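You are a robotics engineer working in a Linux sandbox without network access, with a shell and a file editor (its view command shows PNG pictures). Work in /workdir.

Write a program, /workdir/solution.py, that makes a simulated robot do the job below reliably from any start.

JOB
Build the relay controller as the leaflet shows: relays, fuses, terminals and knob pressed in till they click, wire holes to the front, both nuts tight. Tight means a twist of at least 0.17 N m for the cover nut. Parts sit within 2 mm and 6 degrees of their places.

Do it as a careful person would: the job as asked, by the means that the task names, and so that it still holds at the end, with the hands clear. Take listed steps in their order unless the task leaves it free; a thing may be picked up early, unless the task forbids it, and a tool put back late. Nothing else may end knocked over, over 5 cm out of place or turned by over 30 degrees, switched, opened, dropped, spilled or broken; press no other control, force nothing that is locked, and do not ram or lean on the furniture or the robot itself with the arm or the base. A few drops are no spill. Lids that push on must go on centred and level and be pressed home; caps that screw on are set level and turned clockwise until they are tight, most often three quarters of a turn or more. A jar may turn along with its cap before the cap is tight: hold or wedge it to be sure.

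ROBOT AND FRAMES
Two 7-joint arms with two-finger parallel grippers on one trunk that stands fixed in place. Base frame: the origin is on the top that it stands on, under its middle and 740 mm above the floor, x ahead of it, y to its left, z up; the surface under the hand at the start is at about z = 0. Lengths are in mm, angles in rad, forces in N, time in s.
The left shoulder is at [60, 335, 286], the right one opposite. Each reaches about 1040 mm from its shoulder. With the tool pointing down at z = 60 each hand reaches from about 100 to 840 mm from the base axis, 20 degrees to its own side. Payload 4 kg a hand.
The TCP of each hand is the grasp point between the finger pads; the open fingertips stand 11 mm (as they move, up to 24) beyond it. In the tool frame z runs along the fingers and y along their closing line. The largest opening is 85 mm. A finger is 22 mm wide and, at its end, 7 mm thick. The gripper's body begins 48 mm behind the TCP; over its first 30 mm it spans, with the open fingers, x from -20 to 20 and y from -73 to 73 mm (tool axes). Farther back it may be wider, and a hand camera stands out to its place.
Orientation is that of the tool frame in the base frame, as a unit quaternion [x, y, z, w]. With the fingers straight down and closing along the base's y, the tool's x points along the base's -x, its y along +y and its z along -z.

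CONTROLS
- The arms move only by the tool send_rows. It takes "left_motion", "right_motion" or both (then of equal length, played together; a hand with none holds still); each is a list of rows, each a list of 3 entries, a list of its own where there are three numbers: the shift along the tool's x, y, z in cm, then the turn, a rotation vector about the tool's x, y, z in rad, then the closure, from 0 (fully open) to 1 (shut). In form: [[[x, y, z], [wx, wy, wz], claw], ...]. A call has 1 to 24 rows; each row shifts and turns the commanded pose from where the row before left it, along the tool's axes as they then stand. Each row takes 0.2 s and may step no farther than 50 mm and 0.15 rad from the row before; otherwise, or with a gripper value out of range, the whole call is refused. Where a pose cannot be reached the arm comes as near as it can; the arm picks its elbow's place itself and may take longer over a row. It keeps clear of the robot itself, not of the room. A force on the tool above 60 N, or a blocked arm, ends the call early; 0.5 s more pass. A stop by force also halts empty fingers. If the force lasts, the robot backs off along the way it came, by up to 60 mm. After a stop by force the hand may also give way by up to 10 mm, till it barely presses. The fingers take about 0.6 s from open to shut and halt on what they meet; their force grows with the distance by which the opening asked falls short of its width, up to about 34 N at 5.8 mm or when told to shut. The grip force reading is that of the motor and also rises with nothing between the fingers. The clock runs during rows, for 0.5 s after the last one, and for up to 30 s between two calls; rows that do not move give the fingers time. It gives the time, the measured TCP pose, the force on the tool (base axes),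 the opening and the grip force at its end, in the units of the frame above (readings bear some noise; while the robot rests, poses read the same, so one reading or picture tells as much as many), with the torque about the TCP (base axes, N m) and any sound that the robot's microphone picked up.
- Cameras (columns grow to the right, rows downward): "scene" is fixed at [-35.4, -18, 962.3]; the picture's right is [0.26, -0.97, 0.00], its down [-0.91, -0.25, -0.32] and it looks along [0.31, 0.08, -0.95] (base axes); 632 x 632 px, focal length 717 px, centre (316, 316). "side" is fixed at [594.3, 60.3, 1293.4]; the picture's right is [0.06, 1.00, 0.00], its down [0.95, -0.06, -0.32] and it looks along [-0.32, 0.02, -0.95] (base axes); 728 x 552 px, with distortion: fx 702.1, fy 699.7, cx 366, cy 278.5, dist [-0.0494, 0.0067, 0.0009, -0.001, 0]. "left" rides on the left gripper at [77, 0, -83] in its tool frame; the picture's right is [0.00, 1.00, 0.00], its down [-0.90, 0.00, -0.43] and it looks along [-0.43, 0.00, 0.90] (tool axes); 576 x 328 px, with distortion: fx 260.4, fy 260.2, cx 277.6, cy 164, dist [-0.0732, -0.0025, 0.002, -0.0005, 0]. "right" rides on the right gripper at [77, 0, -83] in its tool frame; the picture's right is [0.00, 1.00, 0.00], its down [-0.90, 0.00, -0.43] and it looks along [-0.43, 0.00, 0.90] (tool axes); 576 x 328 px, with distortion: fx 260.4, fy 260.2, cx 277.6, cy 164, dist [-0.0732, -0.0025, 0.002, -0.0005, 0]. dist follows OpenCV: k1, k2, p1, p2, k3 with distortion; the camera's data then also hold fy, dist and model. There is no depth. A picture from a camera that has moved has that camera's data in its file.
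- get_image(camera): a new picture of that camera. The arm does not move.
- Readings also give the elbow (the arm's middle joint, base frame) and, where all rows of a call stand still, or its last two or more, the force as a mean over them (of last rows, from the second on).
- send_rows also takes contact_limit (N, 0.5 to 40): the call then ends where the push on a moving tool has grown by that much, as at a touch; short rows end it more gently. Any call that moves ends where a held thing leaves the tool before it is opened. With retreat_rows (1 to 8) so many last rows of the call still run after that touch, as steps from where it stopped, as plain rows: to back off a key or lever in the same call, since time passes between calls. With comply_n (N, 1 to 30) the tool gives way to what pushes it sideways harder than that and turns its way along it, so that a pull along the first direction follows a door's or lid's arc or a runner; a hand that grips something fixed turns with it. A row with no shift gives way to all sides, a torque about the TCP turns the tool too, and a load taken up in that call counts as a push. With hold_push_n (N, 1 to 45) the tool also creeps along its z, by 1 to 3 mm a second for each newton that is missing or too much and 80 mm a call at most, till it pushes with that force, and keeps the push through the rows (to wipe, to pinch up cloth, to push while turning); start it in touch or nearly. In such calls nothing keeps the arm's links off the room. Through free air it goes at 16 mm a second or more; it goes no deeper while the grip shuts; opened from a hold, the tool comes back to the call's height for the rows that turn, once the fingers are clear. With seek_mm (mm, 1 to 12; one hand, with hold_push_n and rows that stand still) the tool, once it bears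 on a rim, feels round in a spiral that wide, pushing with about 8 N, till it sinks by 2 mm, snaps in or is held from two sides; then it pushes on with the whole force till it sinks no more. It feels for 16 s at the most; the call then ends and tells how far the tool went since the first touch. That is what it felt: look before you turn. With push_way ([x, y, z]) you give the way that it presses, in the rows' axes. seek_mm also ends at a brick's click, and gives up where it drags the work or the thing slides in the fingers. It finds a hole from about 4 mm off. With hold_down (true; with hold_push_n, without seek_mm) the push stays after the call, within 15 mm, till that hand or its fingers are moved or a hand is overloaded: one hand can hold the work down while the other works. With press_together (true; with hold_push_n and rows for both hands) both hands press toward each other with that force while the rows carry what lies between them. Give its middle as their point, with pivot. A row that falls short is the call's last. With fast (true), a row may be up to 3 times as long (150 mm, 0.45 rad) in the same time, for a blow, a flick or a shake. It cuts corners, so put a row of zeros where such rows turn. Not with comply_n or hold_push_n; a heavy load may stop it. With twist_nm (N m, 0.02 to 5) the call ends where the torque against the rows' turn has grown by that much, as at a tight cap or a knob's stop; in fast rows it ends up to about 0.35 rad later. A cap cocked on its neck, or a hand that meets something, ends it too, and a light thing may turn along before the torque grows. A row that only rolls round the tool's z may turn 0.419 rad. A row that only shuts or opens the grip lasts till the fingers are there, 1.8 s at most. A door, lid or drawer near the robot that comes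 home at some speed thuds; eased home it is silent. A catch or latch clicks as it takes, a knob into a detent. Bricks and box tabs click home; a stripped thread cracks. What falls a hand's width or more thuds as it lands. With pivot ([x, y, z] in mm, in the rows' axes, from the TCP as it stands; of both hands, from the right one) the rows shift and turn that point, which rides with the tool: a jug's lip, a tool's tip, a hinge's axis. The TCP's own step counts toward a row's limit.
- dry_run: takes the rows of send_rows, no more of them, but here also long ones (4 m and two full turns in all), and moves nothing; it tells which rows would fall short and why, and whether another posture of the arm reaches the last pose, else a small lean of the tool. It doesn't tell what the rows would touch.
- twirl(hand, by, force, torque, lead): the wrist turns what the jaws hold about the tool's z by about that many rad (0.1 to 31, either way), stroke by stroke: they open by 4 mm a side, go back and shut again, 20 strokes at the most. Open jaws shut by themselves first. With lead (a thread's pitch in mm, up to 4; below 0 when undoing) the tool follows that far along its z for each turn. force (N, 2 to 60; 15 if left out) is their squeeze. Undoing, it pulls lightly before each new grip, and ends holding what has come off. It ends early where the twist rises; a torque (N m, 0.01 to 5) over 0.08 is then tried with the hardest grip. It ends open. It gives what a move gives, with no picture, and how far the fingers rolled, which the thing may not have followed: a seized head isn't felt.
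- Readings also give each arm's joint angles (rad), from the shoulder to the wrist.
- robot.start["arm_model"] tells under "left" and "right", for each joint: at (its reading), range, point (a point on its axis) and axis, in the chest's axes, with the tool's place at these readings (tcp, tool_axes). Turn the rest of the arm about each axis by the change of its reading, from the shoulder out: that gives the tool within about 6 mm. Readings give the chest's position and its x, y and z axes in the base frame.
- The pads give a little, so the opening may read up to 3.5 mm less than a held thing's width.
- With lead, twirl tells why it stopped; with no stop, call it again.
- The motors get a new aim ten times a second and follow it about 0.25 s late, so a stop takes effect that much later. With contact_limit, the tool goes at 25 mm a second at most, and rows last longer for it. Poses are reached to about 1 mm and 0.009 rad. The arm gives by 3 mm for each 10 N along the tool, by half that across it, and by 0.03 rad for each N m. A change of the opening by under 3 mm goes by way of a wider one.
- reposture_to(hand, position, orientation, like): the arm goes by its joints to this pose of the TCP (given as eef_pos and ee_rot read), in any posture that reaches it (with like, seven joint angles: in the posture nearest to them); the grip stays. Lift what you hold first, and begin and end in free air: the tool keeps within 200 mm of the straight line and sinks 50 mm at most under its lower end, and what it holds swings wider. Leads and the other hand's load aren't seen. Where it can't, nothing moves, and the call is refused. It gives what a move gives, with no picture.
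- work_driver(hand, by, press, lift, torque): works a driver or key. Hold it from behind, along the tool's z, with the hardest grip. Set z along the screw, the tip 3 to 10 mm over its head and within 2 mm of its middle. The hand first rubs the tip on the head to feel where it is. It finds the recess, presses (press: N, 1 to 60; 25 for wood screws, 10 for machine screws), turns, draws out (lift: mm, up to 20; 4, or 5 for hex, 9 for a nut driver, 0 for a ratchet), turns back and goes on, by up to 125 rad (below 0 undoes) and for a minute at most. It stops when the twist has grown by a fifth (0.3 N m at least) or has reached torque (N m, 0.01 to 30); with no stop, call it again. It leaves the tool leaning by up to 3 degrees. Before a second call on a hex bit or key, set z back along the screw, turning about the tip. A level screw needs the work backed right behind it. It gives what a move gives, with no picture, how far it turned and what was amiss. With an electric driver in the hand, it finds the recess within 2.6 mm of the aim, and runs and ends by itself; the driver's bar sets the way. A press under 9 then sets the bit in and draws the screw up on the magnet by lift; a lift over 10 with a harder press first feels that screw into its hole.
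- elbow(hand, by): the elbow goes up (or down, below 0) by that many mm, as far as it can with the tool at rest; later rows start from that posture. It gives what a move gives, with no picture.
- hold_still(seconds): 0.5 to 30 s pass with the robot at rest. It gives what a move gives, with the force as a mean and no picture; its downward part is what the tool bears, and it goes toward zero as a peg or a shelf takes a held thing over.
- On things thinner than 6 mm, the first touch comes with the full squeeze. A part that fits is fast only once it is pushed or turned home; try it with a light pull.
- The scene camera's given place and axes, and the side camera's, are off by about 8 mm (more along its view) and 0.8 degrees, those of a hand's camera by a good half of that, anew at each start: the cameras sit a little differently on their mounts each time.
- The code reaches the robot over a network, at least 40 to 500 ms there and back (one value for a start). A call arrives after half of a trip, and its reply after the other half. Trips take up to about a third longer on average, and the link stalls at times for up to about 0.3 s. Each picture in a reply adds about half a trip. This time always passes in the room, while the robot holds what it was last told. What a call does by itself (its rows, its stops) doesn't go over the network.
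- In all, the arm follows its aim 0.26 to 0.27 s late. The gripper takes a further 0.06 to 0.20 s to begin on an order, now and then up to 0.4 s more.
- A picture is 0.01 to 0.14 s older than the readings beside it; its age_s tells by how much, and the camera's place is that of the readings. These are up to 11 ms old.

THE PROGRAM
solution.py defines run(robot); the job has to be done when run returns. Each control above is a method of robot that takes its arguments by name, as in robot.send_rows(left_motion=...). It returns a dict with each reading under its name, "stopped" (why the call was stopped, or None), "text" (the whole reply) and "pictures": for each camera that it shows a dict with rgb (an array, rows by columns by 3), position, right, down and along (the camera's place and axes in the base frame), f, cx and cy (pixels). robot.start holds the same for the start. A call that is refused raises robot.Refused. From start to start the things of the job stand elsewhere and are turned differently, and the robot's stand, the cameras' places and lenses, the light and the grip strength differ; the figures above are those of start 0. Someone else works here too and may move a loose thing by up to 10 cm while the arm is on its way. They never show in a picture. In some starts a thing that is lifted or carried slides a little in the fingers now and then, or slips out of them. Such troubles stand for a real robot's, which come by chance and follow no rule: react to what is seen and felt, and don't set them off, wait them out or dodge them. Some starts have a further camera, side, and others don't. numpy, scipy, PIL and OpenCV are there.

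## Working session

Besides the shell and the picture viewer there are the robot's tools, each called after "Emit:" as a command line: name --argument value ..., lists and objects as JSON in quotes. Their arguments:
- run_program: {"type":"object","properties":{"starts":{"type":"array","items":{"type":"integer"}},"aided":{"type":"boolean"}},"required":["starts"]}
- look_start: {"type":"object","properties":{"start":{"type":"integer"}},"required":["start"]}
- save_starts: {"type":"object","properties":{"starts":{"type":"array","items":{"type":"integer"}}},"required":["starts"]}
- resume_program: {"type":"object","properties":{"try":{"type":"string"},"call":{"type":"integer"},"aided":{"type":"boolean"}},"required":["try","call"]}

Start 0 reads:
t: 0.0
left_eef_pos: [421.9, 182.9, 318.2]
left_ee_rot: [0.0, 1.0, 0.0, 0.0]
left_contact_force: [0.5, -0.1, -0.3]
left_moment: [0.01, 0.02, 0.01]
left_grip_width: 85.2
left_grip_force: 0.0
left_joint angles: [-0.051, 0.246, -0.557, 1.58, 0.133, 1.354, 2.62]
left_elbow: [159.2, 341.1, 694.5]
right_eef_pos: [431.4, -159.8, 292.1]
right_ee_rot: [0.0, 1.0, 0.001, 0.0]
right_contact_force: [0.5, 0.0, -0.2]
right_moment: [0.0, 0.0, -0.01]
right_grip_width: 85.2
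right_grip_force: 0.0
right_joint angles: [-0.112, 0.344, -0.74, 1.588, 0.237, 1.3, 2.478]
right_elbow: [199.5, -351.2, 682.6]
chest position: [0.0, 0.1, 286.0]
chest axes: [[1.0, 0.0004, 0.0], [-0.0004, 1.0, 0.0], [0.0, 0.0, 1.0]]
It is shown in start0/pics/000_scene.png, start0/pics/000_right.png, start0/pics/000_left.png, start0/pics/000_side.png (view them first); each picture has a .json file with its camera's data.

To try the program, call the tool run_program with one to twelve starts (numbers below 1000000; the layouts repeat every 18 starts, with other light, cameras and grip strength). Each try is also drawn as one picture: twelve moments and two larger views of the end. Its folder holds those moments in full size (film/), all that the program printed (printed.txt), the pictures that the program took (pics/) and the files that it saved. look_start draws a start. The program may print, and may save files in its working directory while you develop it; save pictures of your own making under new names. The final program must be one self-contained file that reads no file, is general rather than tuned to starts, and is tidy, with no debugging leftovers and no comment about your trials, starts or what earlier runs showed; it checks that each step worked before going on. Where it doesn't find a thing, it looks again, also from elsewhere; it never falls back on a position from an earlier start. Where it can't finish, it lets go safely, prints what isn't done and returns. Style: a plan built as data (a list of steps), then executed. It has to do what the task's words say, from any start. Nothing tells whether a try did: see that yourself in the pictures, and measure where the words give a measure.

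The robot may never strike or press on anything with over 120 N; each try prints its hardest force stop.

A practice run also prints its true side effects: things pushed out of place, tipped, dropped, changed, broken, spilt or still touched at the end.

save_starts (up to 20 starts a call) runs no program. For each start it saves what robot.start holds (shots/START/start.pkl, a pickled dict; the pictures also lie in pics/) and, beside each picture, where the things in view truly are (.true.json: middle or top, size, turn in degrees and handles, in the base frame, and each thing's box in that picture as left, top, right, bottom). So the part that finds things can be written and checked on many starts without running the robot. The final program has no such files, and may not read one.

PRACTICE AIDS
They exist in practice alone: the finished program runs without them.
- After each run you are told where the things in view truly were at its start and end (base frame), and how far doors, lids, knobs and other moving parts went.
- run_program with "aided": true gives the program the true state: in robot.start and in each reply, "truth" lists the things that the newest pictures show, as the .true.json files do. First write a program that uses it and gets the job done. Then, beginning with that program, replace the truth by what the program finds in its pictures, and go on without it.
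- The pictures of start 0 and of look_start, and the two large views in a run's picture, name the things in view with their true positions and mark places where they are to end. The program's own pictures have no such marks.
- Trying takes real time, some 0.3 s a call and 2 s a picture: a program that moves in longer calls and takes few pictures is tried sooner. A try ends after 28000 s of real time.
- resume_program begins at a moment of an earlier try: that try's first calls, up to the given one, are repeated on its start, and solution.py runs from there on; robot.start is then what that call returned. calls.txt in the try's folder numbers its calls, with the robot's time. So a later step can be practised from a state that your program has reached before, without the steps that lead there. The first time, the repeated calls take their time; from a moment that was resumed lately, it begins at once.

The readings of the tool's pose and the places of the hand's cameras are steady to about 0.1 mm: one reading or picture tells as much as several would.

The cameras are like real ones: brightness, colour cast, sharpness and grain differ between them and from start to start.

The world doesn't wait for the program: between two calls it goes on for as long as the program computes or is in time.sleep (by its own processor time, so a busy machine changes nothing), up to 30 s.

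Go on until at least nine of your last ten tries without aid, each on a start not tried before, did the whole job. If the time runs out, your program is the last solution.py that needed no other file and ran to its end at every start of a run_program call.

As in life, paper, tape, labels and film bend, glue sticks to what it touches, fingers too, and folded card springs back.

```bash
cd /workdir; ls -laR . | head -60; cat start0/pics/*.json; nproc; free -g; python3 -V
```

```text
.:
total 16
drwxr-xr-x  4 agent agent 4096 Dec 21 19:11 .
drwxr-xr-x 22 root  root  4096 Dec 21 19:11 ..
drwxr-xr-x  2 agent agent 4096 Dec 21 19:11 pics
drwxr-xr-x  3 agent agent 4096 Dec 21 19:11 start0

./pics:
total 8
drwxr-xr-x 2 agent agent 4096 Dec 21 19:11 .
drwxr-xr-x 4 agent agent 4096 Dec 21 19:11 ..

./start0:
total 12
drwxr-xr-x 3 agent agent 4096 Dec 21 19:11 .
drwxr-xr-x 4 agent agent 4096 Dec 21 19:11 ..
drwxr-xr-x 2 agent agent 4096 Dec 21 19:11 pics

./start0/pics:
total 1528
drwxr-xr-x 2 agent agent   4096 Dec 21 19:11 .
drwxr-xr-x 3 agent agent   4096 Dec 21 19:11 ..
-rw-r--r-- 1 agent agent    268 Jan  1  1970 000_left.json
-rw-r--r-- 1 agent agent 243809 Jan  1  1970 000_left.png
-rw-r--r-- 1 agent agent    274 Jan  1  1970 000_right.json
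-rw-r--r-- 1 agent agent 249969 Jan  1  1970 000_right.png
-rw-r--r-- 1 agent agent    194 Jan  1  1970 000_scene.json
-rw-r--r-- 1 agent agent 548073 Jan  1  1970 000_scene.png
-rw-r--r-- 1 agent agent    270 Jan  1  1970 000_side.json
-rw-r--r-- 1 agent agent 490900 Jan  1  1970 000_side.png
{"position": [344.3, 182.5, 401.5], "right": [-0.0012, 1.0, -0.0014], "down": [0.9029, 0.0017, 0.43], "along": [0.43, -0.0008, -0.9029], "f": 260.4, "cx": 277.6, "cy": 164.0, "fy": 260.2, "dist": [-0.0732, -0.0025, 0.002, -0.0005, 0], "model": "radial", "age_s": 0.04}{"position": [355.6, -159.4, 374.6], "right": [-0.0007, 1.0, -0.0004], "down": [0.9024, 0.0008, 0.4309], "along": [0.4309, -0.0001, -0.9024], "f": 260.4, "cx": 277.6, "cy": 164.0, "fy": 260.2, "dist": [-0.0732, -0.0025, 0.002, -0.0005, 0], "model": "radial", "age_s": 0.046}{"position": [-35.4, -18.0, 962.3], "right": [0.2614, -0.9652, 0.0], "down": [-0.913, -0.2472, -0.3246], "along": [0.3133, 0.0848, -0.9458], "f": 716.6, "cx": 316.0, "cy": 316.0, "age_s": 0.057}{"position": [594.3, 60.3, 1293.4], "right": [0.0604, 0.9982, 0.0], "down": [0.946, -0.0572, -0.319], "along": [-0.3184, 0.0193, -0.9478], "f": 702.1, "cx": 366.0, "cy": 278.5, "fy": 699.7, "dist": [-0.0494, 0.0067, 0.0009, -0.001, 0], "model": "radial", "age_s": 0.086}2
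               total        used        free      shared  buff/cache   available
Mem:               3           0           3           0           0           3
Swap:              0           0           0
Python 3.13.15
```

View /workdir/start0/pics/000_scene.png

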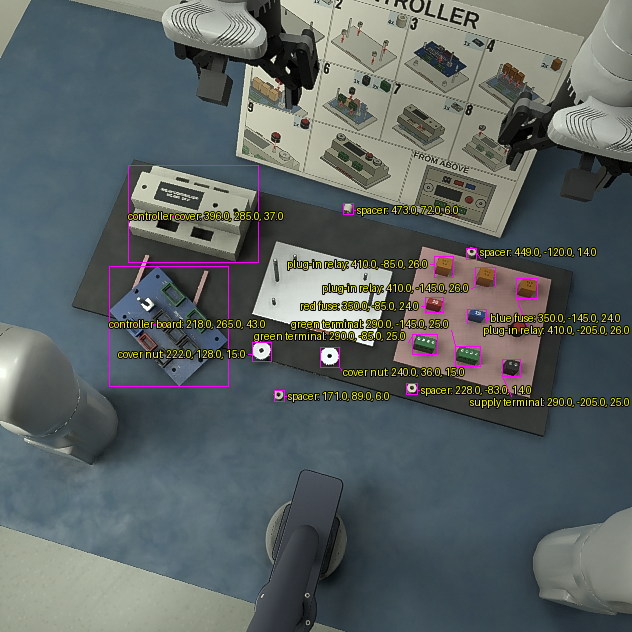

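View /workdir/start0/pics/000_side.png

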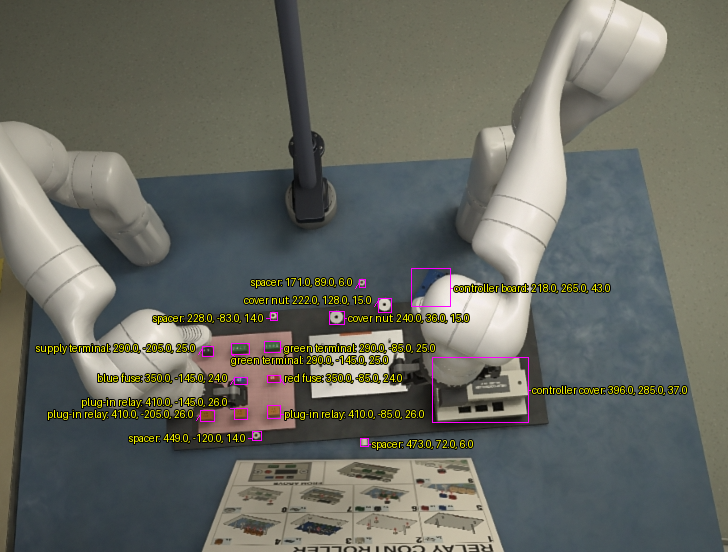

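View /workdir/start0/pics/000_left.png

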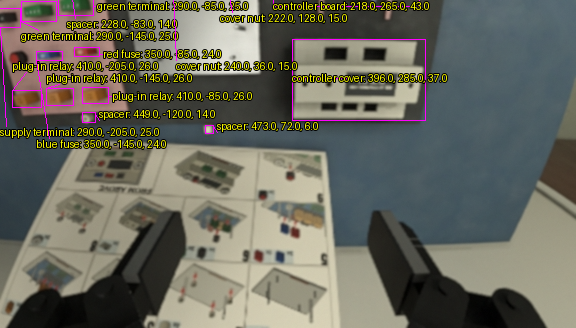

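View /workdir/start0/pics/000_right.png

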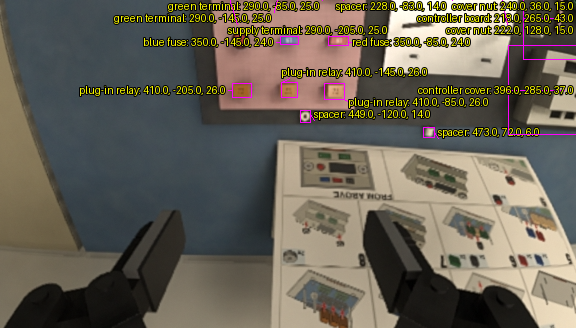

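Emit:
save_starts --starts '[0,1,2,3,4,5,6,7,8,9,10,11,12,13,14,15,16,17]'

```text
shots/0: start.pkl, pics/000_scene.true.json, pics/000_right.true.json, pics/000_left.true.json, pics/000_side.true.json
shots/1: start.pkl, pics/000_scene.true.json, pics/000_right.true.json, pics/000_left.true.json, pics/000_side.true.json
shots/2: start.pkl, pics/000_scene.true.json, pics/000_right.true.json, pics/000_left.true.json, pics/000_side.true.json
shots/3: start.pkl, pics/000_scene.true.json, pics/000_right.true.json, pics/000_left.true.json, pics/000_side.true.json
shots/4: start.pkl, pics/000_scene.true.json, pics/000_right.true.json, pics/000_left.true.json, pics/000_side.true.json
shots/5: start.pkl, pics/000_scene.true.json, pics/000_right.true.json, pics/000_left.true.json, pics/000_side.true.json
shots/6: start.pkl, pics/000_scene.true.json, pics/000_right.true.json, pics/000_left.true.json, pics/000_side.true.json
shots/7: start.pkl, pics/000_scene.true.json, pics/000_right.true.json, pics/000_left.true.json, pics/000_side.true.json
shots/8: start.pkl, pics/000_scene.true.json, pics/000_right.true.json, pics/000_left.true.json, pics/000_side.true.json
shots/9: start.pkl, pics/000_scene.true.json, pics/000_right.true.json, pics/000_left.true.json, pics/000_side.true.json
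shots/10: start.pkl, pics/000_scene.true.json, pics/000_right.true.json, pics/000_left.true.json, pics/000_side.true.json
shots/11: start.pkl, pics/000_scene.true.json, pics/000_right.true.json, pics/000_left.true.json, pics/000_side.true.json
shots/12: start.pkl, pics/000_scene.true.json, pics/000_right.true.json, pics/000_left.true.json, pics/000_side.true.json
shots/13: start.pkl, pics/000_scene.true.json, pics/000_right.true.json, pics/000_left.true.json, pics/000_side.true.json
shots/14: start.pkl, pics/000_scene.true.json, pics/000_right.true.json, pics/000_left.true.json, pics/000_side.true.json
shots/15: start.pkl, pics/000_scene.true.json, pics/000_right.true.json, pics/000_left.true.json, pics/000_side.true.json
shots/16: start.pkl, pics/000_scene.true.json, pics/000_right.true.json, pics/000_left.true.json, pics/000_side.true.json
shots/17: start.pkl, pics/000_scene.true.json, pics/000_right.true.json, pics/000_left.true.json, pics/000_side.true.json
```

```bash
cd /workdir; ls shots/0 shots/0/pics; cat shots/0/pics/000_scene.true.json; python3 -c "
import pickle,numpy as np
s=pickle.load(open('shots/0/start.pkl','rb'))
for k,v in s.items():
    if k=='pictures':
        for c,p in v.items(): print(c,{a:(b if a!='rgb' else b.shape) for a,b in p.items()})
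    else: print(k,v)
"; pip list 2>/dev/null
```

```text
shots/0:
pics
start.pkl

shots/0/pics:
000_left.json
000_left.png
000_left.true.json
000_right.json
000_right.png
000_right.true.json
000_scene.json
000_scene.png
000_scene.true.json
000_side.json
000_side.png
000_side.true.json
{"time_s": 0.0, "things": [{"name": "spacer", "centre": [473.0, 72.0, 6.0], "size": [13.0, 12.0, 12.0], "yaw": -90.0, "tilt": 90, "foot_top_z": [0.0, 12.0], "box": [343, 203, 353, 214]}, {"name": "spacer", "centre": [228.0, -83.0, 14.0], "size": [13.0, 12.0, 12.0], "yaw": 159.0, "tilt": 0, "foot_top_z": [8.0, 20.0], "box": [406, 383, 417, 394]}, {"name": "spacer", "centre": [449.0, -120.0, 14.0], "size": [13.0, 12.0, 12.0], "yaw": 155.0, "tilt": 0, "foot_top_z": [8.0, 20.0], "box": [466, 248, 476, 259]}, {"name": "spacer", "centre": [171.0, 89.0, 6.0], "size": [13.0, 12.0, 12.0], "yaw": -34.0, "tilt": 0, "foot_top_z": [0.0, 12.0], "box": [274, 390, 284, 401]}, {"name": "controller board", "centre": [218.0, 265.0, 43.0], "size": [148.0, 92.0, 58.0], "yaw": 60.0, "tilt": 11, "foot_top_z": [0.0, 86.0], "box": [109, 266, 228, 386]}, {"name": "controller cover", "centre": [396.0, 285.0, 37.0], "size": [160.0, 104.0, 58.0], "yaw": -90.0, "tilt": 0, "foot_top_z": [8.0, 66.0], "box": [128, 165, 258, 262]}, {"name": "plug-in relay", "centre": [410.0, -85.0, 26.0], "size": [20.0, 16.0, 33.0], "yaw": -90.0, "tilt": 0, "foot_top_z": [10.0, 43.0], "box": [434, 256, 453, 277]}, {"name": "plug-in relay", "centre": [410.0, -145.0, 26.0], "size": [20.0, 16.0, 33.0], "yaw": -90.0, "tilt": 0, "foot_top_z": [10.0, 43.0], "box": [475, 267, 495, 287]}, {"name": "plug-in relay", "centre": [410.0, -205.0, 26.0], "size": [20.0, 16.0, 33.0], "yaw": -90.0, "tilt": 0, "foot_top_z": [10.0, 43.0], "box": [516, 278, 537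, 298]}, {"name": "green terminal", "centre": [290.0, -85.0, 25.0], "size": [28.0, 14.0, 30.0], "yaw": -90.0, "tilt": 0, "foot_top_z": [10.0, 40.0], "box": [412, 334, 437, 354]}, {"name": "green terminal", "centre": [290.0, -145.0, 25.0], "size": [28.0, 14.0, 30.0], "yaw": -90.0, "tilt": 0, "foot_top_z": [10.0, 40.0], "box": [455, 346, 480, 366]}, {"name": "supply terminal", "centre": [290.0, -205.0, 25.0], "size": [17.0, 14.0, 30.0], "yaw": -90.0, "tilt": 0, "foot_top_z": [10.0, 40.0], "box": [502, 359, 520, 376]}, {"name": "red fuse", "centre": [350.0, -85.0, 24.0], "size": [20.0, 9.0, 29.0], "yaw": -90.0, "tilt": 0, "foot_top_z": [10.0, 39.0], "box": [425, 297, 443, 312]}, {"name": "blue fuse", "centre": [350.0, -145.0, 24.0], "size": [20.0, 9.0, 29.0], "yaw": -90.0, "tilt": 0, "foot_top_z": [10.0, 39.0], "box": [467, 309, 486, 323]}, {"name": "cover nut", "centre": [222.0, 128.0, 15.0], "size": [25.0, 24.0, 14.0], "yaw": -169.0, "tilt": 0, "foot_top_z": [8.0, 22.0], "box": [252, 342, 271, 361]}, {"name": "cover nut", "centre": [240.0, 36.0, 15.0], "size": [25.0, 24.0, 14.0], "yaw": -90.0, "tilt": 0, "foot_top_z": [8.0, 22.0], "box": [320, 347, 339, 367]}]}stopped None
text t: 0.0
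left_eef_pos: [421.9, 182.9, 318.2]
left_ee_rot: [0.0, 1.0, 0.0, 0.0]
left_contact_force: [0.5, -0.1, -0.3]
left_moment: [0.01, 0.02, 0.01]
left_grip_width: 85.2
left_grip_force: 0.0
left_joint angles: [-0.051, 0.246, -0.557, 1.58, 0.133, 1.354, 2.62]
left_elbow: [159.2, 341.1, 694.5]
right_eef_pos: [431.4, -159.8, 292.1]
right_ee_rot: [0.0, 1.0, 0.001, 0.0]
right_contact_force: [0.5, 0.0, -0.2]
right_moment: [0.0, 0.0, -0.01]
right_grip_width: 85.2
right_grip_force: 0.0
right_joint angles: [-0.112, 0.344, -0.74, 1.588, 0.237, 1.3, 2.478]
right_elbow: [199.5, -351.2, 682.6]
chest position: [0.0, 0.1, 286.0]
chest axes: [[1.0, 0.0004, 0.0], [-0.0004, 1.0, 0.0], [0.0, 0.0, 1.0]]
t 0.0
left_eef_pos [421.9, 182.9, 318.2]
left_ee_rot [0.0, 1.0, 0.0, 0.0]
left_contact_force [0.5, -0.1, -0.3]
left_moment [0.01, 0.02, 0.01]
left_grip_width 85.2
left_grip_force 0.0
left_joint angles [-0.051, 0.246, -0.557, 1.58, 0.133, 1.354, 2.62]
left_elbow [159.2, 341.1, 694.5]
right_eef_pos [431.4, -159.8, 292.1]
right_ee_rot [0.0, 1.0, 0.001, 0.0]
right_contact_force [0.5, 0.0, -0.2]
right_moment [0.0, 0.0, -0.01]
right_grip_width 85.2
right_grip_force 0.0
right_joint angles [-0.112, 0.344, -0.74, 1.588, 0.237, 1.3, 2.478]
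right_elbow [199.5, -351.2, 682.6]
chest position [0.0, 0.1, 286.0]
chest axes [[1.0, 0.0004, 0.0], [-0.0004, 1.0, 0.0], [0.0, 0.0, 1.0]]
scene {'position': array([-35.4, -18. , 962.3]), 'right': array([ 0.2614, -0.9652,  0.    ]), 'down': array([-0.913 , -0.2472, -0.3246]), 'along': array([ 0.3133,  0.0848, -0.9458]), 'f': 716.6, 'cx': 316.0, 'cy': 316.0, 'age_s': 0.057, 'rgb': (632, 632, 3)}
right {'position': array([ 355.6, -159.4,  374.6]), 'right': array([-7.e-04,  1.e+00, -4.e-04]), 'down': array([9.024e-01, 8.000e-04, 4.309e-01]), 'along': array([ 4.309e-01, -1.000e-04, -9.024e-01]), 'f': 260.4, 'cx': 277.6, 'cy': 164.0, 'fy': 260.2, 'dist': array([-0.0732, -0.0025,  0.002 , -0.0005,  0.    ]), 'model': 'radial', 'age_s': 0.046, 'rgb': (328, 576, 3)}
left {'position': array([344.3, 182.5, 401.5]), 'right': array([-0.0012,  1.    , -0.0014]), 'down': array([0.9029, 0.0017, 0.43  ]), 'along': array([ 4.300e-01, -8.000e-04, -9.029e-01]), 'f': 260.4, 'cx': 277.6, 'cy': 164.0, 'fy': 260.2, 'dist': array([-0.0732, -0.0025,  0.002 , -0.0005,  0.    ]), 'model': 'radial', 'age_s': 0.04, 'rgb': (328, 576, 3)}
side {'position': array([ 594.3,   60.3, 1293.4]), 'right': array([0.0604, 0.9982, 0.    ]), 'down': array([ 0.946 , -0.0572, -0.319 ]), 'along': array([-0.3184,  0.0193, -0.9478]), 'f': 702.1, 'cx': 366.0, 'cy': 278.5, 'fy': 699.7, 'dist': array([-0.0494,  0.0067,  0.0009, -0.001 ,  0.    ]), 'model': 'radial', 'age_s': 0.086, 'rgb': (552, 728, 3)}
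arm_model {'left': {'at': [-0.05061, 0.24609, -0.55641, 1.57935, 0.13212, 1.35385, 2.62044], 'range': [[-3.05433, 3.05433], [-2.19911, 2.19911], [-3.05433, 3.05433], [0.03491, 2.53073], [-3.05433, 3.05433], [-2.04204, 2.04204], [-3.05433, 3.05433]], 'point': [[60.0, 330.0, -128.3], [59.7, 335.4, 0.0], [110.6, 344.3, 204.1], [158.8, 341.3, 408.9], [332.4, 234.5, 364.9], [422.0, 182.8, 342.1], [421.9, 182.7, 174.7]], 'axis': [[0.0, 0.0, -1.0], [-0.0505, 0.9987, 0.0], [0.2434, 0.0123, 0.9699], [0.4687, 0.8739, -0.1287], [0.8471, -0.486, -0.2151], [0.4976, 0.8674, 0.0], [0.0, -0.0001, -1.0]], 'slides': [False, False, False, False, False, False, False], 'tcp': [421.9, 182.7, 32.6], 'tool_axes': [[-1.0, -0.0003, 0.0], [-0.0003, 1.0, -0.0001], [0.0, -0.0001, -1.0]]}, 'right': {'at': [-0.11118, 0.34331, -0.74054, 1.58877, 0.23754, 1.30097, 2.47819], 'range': [[-3.05433, 3.05433], [-2.19911, 2.19911], [-3.05433, 3.05433], [0.03491, 2.53073], [-3.05433, 3.05433], [-2.04204, 2.04204], [-3.05433, 3.05433]], 'point': [[60.0, -330.0, -128.3], [59.4, -335.3, 0.0], [129.1, -349.5, 198.1], [195.9, -352.3, 397.7], [350.7, -223.4, 343.8], [431.1, -160.3, 315.7], [431.1, -160.0, 148.3]], 'axis': [[0.0, 0.0, 1.0], [0.111, 0.9938, 0.0], [-0.3345, 0.0374, -0.9417], [-0.5494, 0.8041, 0.2271], [-0.7595, -0.5939, 0.2653], [-0.6159, 0.7878, 0.0002], [-0.0009, -0.0009, 1.0]], 'slides': [False, False, False, False, False, False, False], 'tcp': [431.2, -159.9, 6.2], 'tool_axes': [[-1.0, -0.0001, -0.0009], [-0.0001, 1.0, 0.0009], [0.0009, 0.0009, -1.0]]}}
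```

```bash
cd /workdir; mkdir -p tmp; python3 -c "
from PIL import Image
for g in range(3):
    ims=[Image.open(f'shots/{i}/pics/000_scene.png') for i in range(g*6,g*6+6)]
    print([im.size for im in ims])
    W=Image.new('RGB',(632*3,632*2))
    for i,im in enumerate(ims): W.paste(im,((i%3)*632,(i//3)*632))
    W.save(f'tmp/m{g}.png')
"; ls shots/*/pics/*side.png; python3 -c "import cv2,scipy,numpy;print(cv2.__version__,scipy.__version__,numpy.__version__)"
```

```text
[(632, 632), (632, 632), (632, 632), (632, 632), (632, 632), (632, 632)]
[(632, 632), (632, 632), (632, 632), (632, 632), (632, 632), (632, 632)]
[(632, 632), (632, 632), (632, 632), (632, 632), (632, 632), (632, 632)]
shots/0/pics/000_side.png
shots/1/pics/000_side.png
shots/10/pics/000_side.png
shots/11/pics/000_side.png
shots/12/pics/000_side.png
shots/13/pics/000_side.png
shots/14/pics/000_side.png
shots/15/pics/000_side.png
shots/16/pics/000_side.png
shots/17/pics/000_side.png
shots/2/pics/000_side.png
shots/3/pics/000_side.png
shots/4/pics/000_side.png
shots/5/pics/000_side.png
shots/6/pics/000_side.png
shots/7/pics/000_side.png
shots/8/pics/000_side.png
shots/9/pics/000_side.png
4.12.0 1.16.1 2.3.5
```

View /workdir/tmp/m0.png

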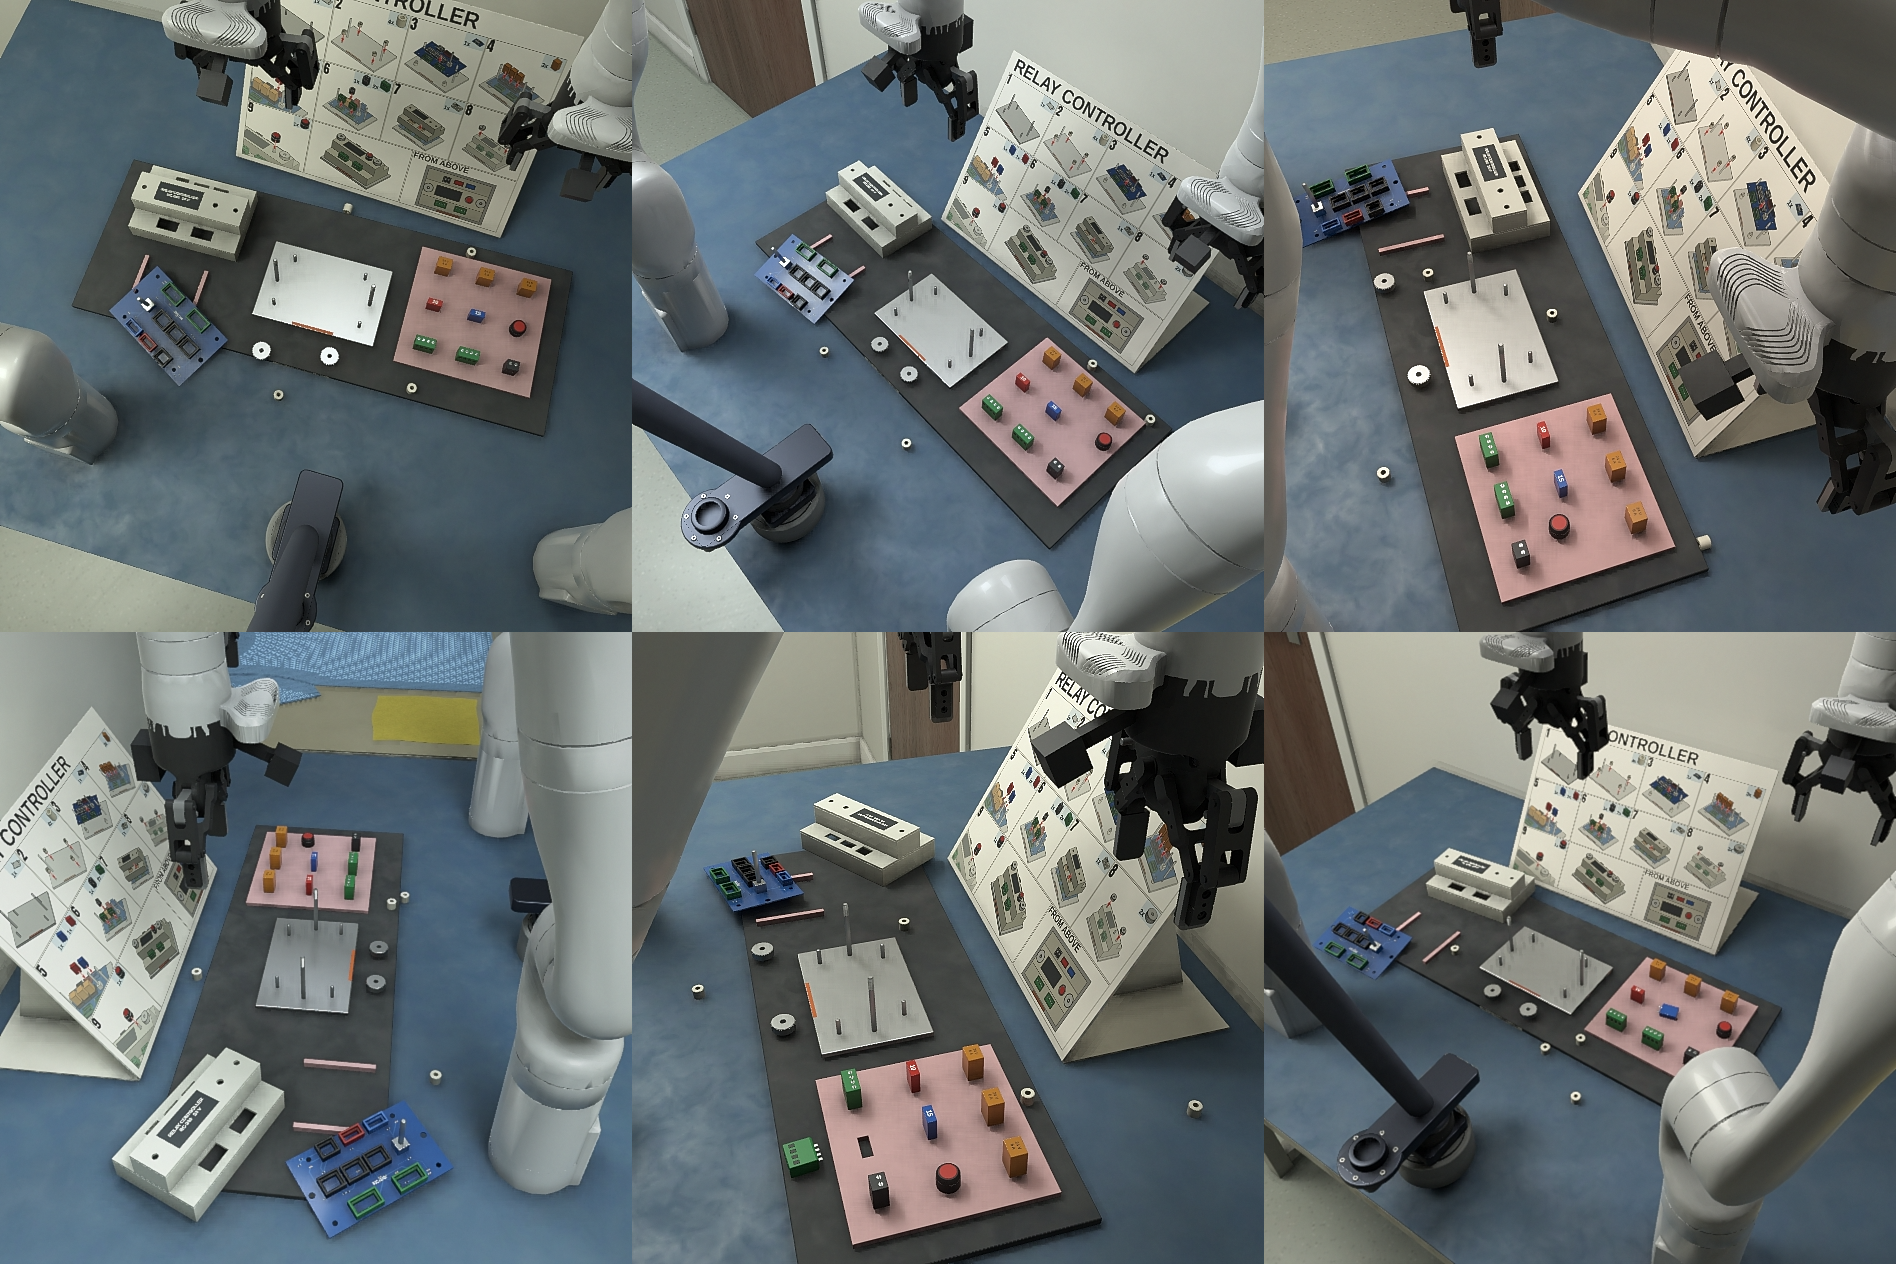

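View /workdir/tmp/m1.png

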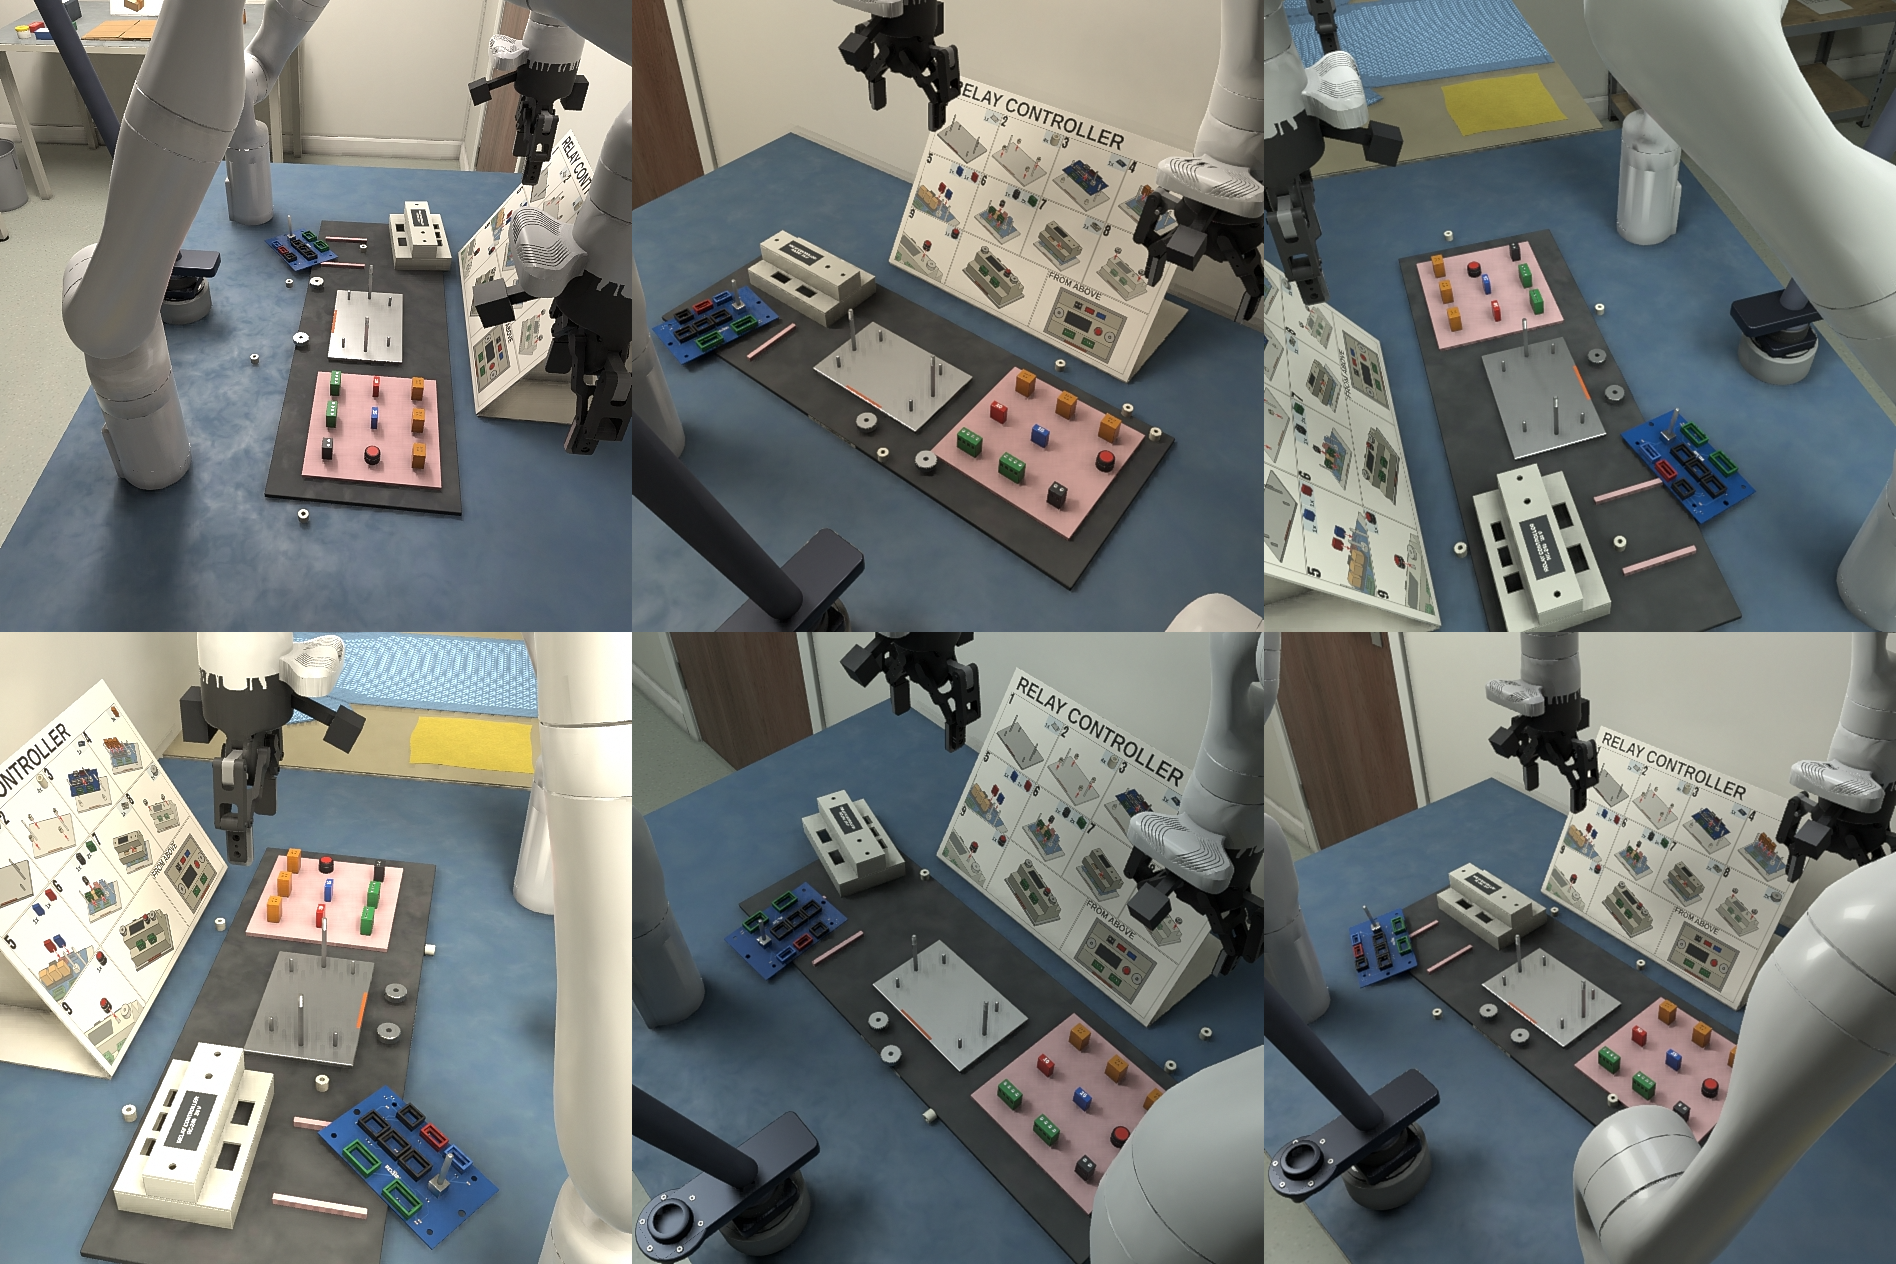

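View /workdir/tmp/m2.png

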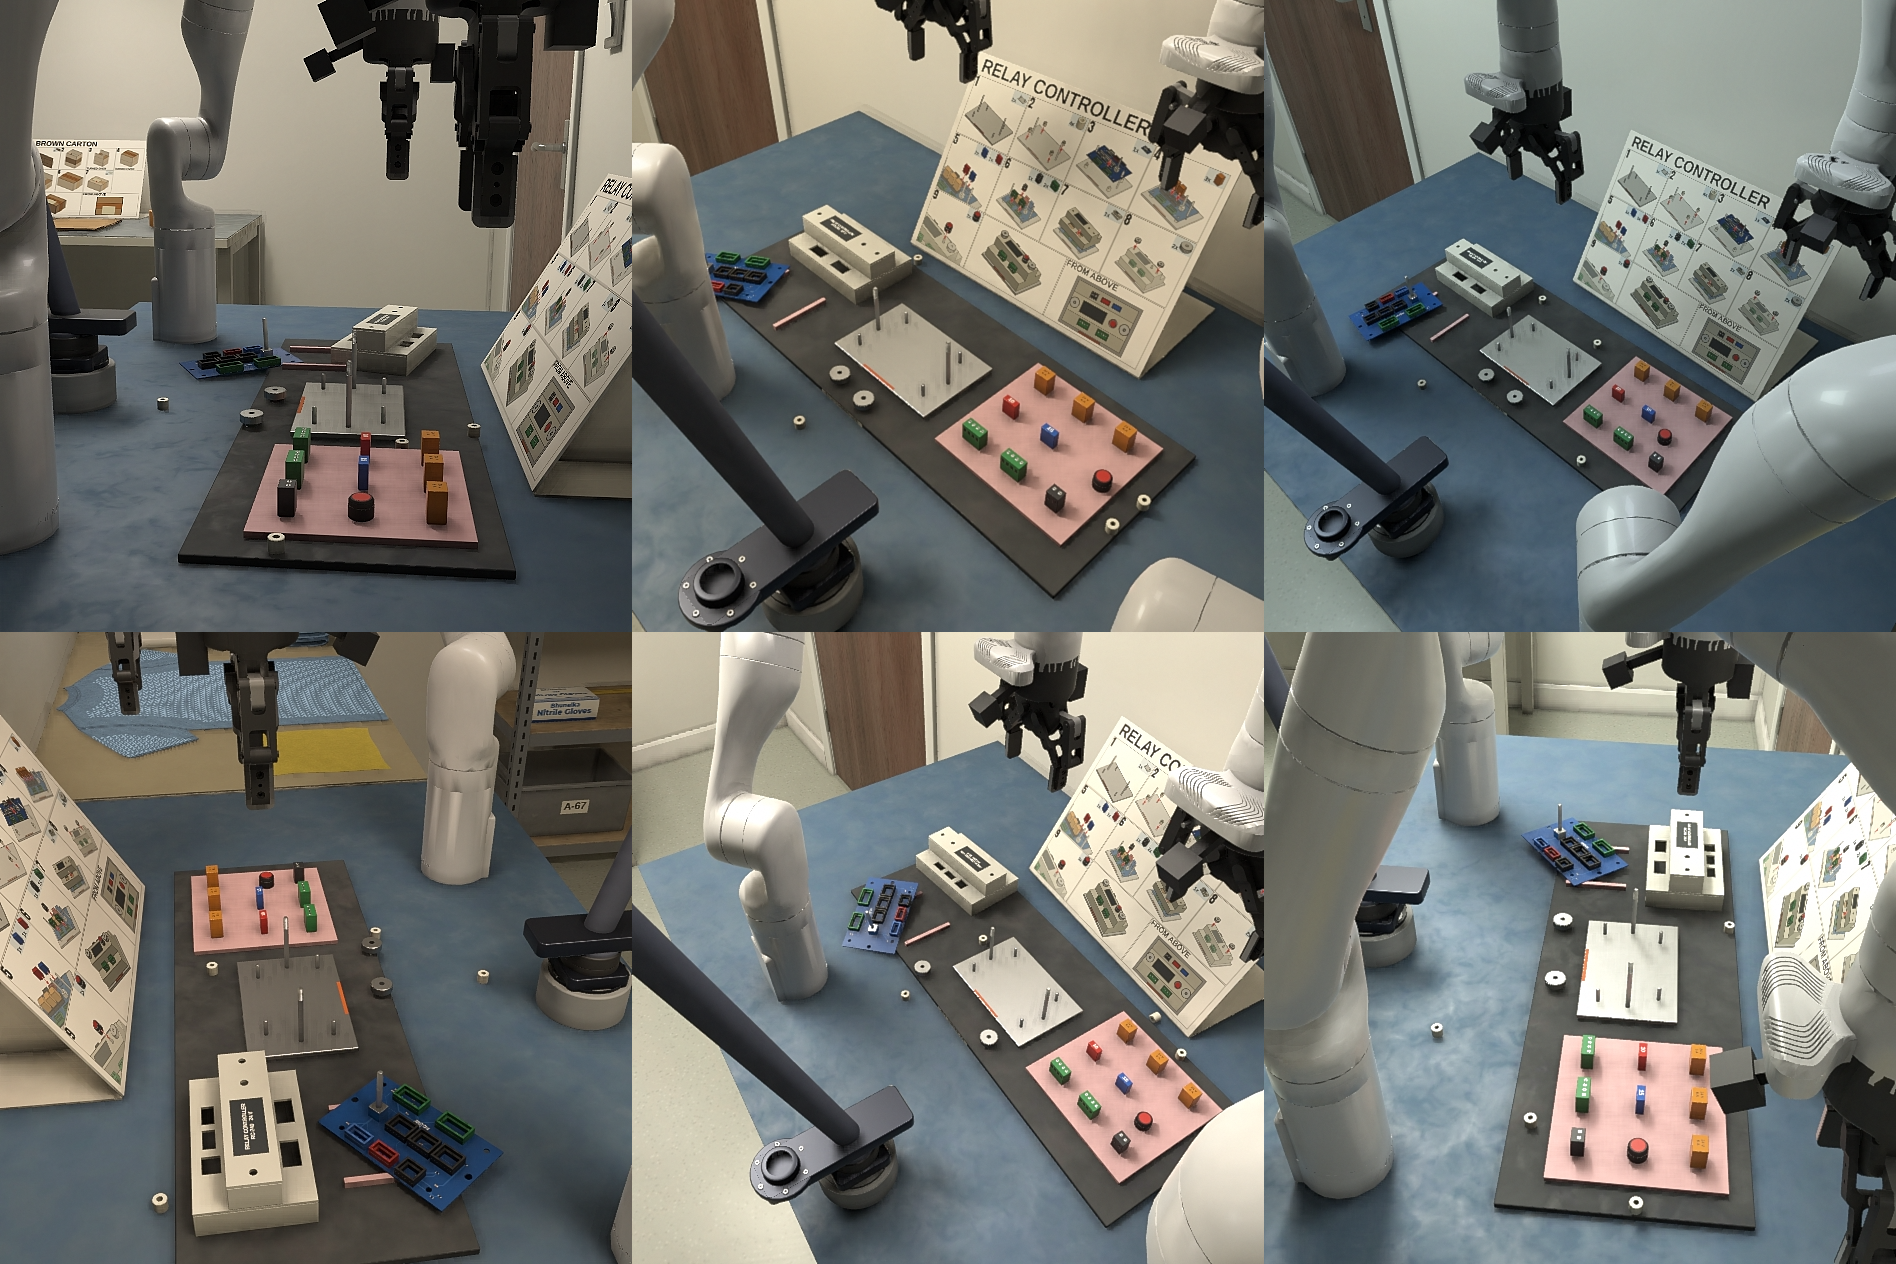

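```bash
cd /workdir; cat > truth_tab.py <<'E'
import json,glob,sys,pickle
def truth(i):
    out={}
    for f in sorted(glob.glob(f'shots/{i}/pics/*.true.json')):
        for t in json.load(open(f))['things']:
            out[(t['name'],tuple(t['centre']))]=t
    return list(out.values())
if __name__=='__main__':
  for i in map(int,sys.argv[1:]):
    T=truth(i)
    print('---',i)
    by={}
    for t in T: by.setdefault(t['name'],[]).append(t)
    for n in sorted(by):
        print('  ',n,' | '.join('%d,%d,%d y%d t%d'%(*t['centre'],t['yaw'],t['tilt']) for t in by[n]))
E
python3 truth_tab.py 0 1 2 3 4 5
```

```text
--- 0
   blue fuse 350,-145,24 y-90 t0
   controller board 218,265,43 y60 t11
   controller cover 396,285,37 y-90 t0
   cover nut 222,128,15 y-169 t0 | 240,36,15 y-90 t0
   green terminal 290,-85,25 y-90 t0 | 290,-145,25 y-90 t0
   plug-in relay 410,-85,26 y-90 t0 | 410,-145,26 y-90 t0 | 410,-205,26 y-90 t0
   red fuse 350,-85,24 y-90 t0
   spacer 473,72,6 y-90 t90 | 228,-83,14 y159 t0 | 449,-120,14 y155 t0 | 171,89,6 y-34 t0
   supply terminal 290,-205,25 y-90 t0
--- 1
   blue fuse 350,-145,24 y-90 t0
   controller board 221,287,43 y96 t16
   controller cover 407,317,37 y-91 t0
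   cover nut 240,104,15 y-90 t0 | 240,36,15 y-90 t0
   green terminal 290,-85,25 y-90 t0 | 290,-145,25 y-90 t0
   plug-in relay 410,-85,26 y-90 t0 | 410,-145,26 y-90 t0 | 410,-205,26 y-90 t0
   red fuse 350,-85,24 y-90 t0
   spacer 171,-41,6 y8 t0 | 447,-241,14 y-6 t0 | 454,-128,14 y-17 t0 | 174,156,6 y103 t0
   supply terminal 290,-205,25 y-90 t0
--- 2
   blue fuse 350,-245,24 y-90 t0
   controller board 204,240,41 y-175 t10
   controller cover 396,185,37 y-90 t0
   cover nut 229,83,15 y44 t0 | 240,-64,15 y-90 t0
   green terminal 290,-185,25 y-90 t0 | 290,-245,25 y-90 t0
   plug-in relay 410,-185,26 y-90 t0 | 410,-245,26 y-90 t0 | 410,-305,26 y-90 t0
   red fuse 350,-185,24 y-90 t0
   spacer 410,-25,14 y78 t0 | 179,-167,6 y143 t0 | 471,-342,6 y89 t90 | 283,82,14 y-28 t0
   supply terminal 290,-305,25 y-90 t0
--- 3
   blue fuse 350,-145,24 y-90 t0
   controller board 231,372,41 y-144 t6
   controller cover 410,355,37 y-114 t0
   cover nut 240,104,15 y-90 t0 | 240,36,15 y-90 t0
   green terminal 290,-85,25 y-90 t0 | 290,-145,25 y-90 t0
   plug-in relay 410,-85,26 y-90 t0 | 410,-145,26 y-90 t0 | 410,-205,26 y-90 t0
   red fuse 350,-85,24 y-90 t0
   spacer 479,101,6 y61 t0 | 208,-97,6 y101 t0 | 162,240,6 y-68 t0 | 227,-69,14 y-176 t0
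   supply terminal 290,-205,25 y-90 t0
--- 4
   blue fuse 350,-145,24 y-90 t0
   controller board 236,338,45 y-77 t6
   controller cover 401,378,37 y124 t0
   cover nut 233,171,15 y58 t0 | 240,36,15 y-90 t0
   green terminal 290,-85,25 y-90 t0 | 235,-141,15 y95 t90
   plug-in relay 410,-85,26 y-90 t0 | 410,-145,26 y-90 t0 | 410,-205,26 y-90 t0
   red fuse 350,-85,24 y-90 t0
   spacer 406,182,14 y-132 t0 | 601,-182,6 y31 t0 | 156,131,6 y-145 t0 | 451,-129,14 y-61 t0
   supply terminal 290,-205,25 y-90 t0
--- 5
   blue fuse 353,-135,19 y13 t90
   controller board 204,361,39 y-89 t14
   controller cover 424,282,37 y-84 t0
   cover nut 240,104,15 y-90 t0 | 240,36,15 y-90 t0
   green terminal 290,-85,25 y-90 t0 | 290,-145,25 y-90 t0
   plug-in relay 410,-85,26 y-90 t0 | 410,-145,26 y-90 t0 | 410,-205,26 y-90 t0
   red fuse 350,-85,24 y-90 t0
   spacer 204,-21,6 y-22 t0 | 280,216,14 y-109 t0 | 240,-57,14 y84 t0 | 160,-103,6 y-73 t0
   supply terminal 290,-205,25 y-90 t0
```

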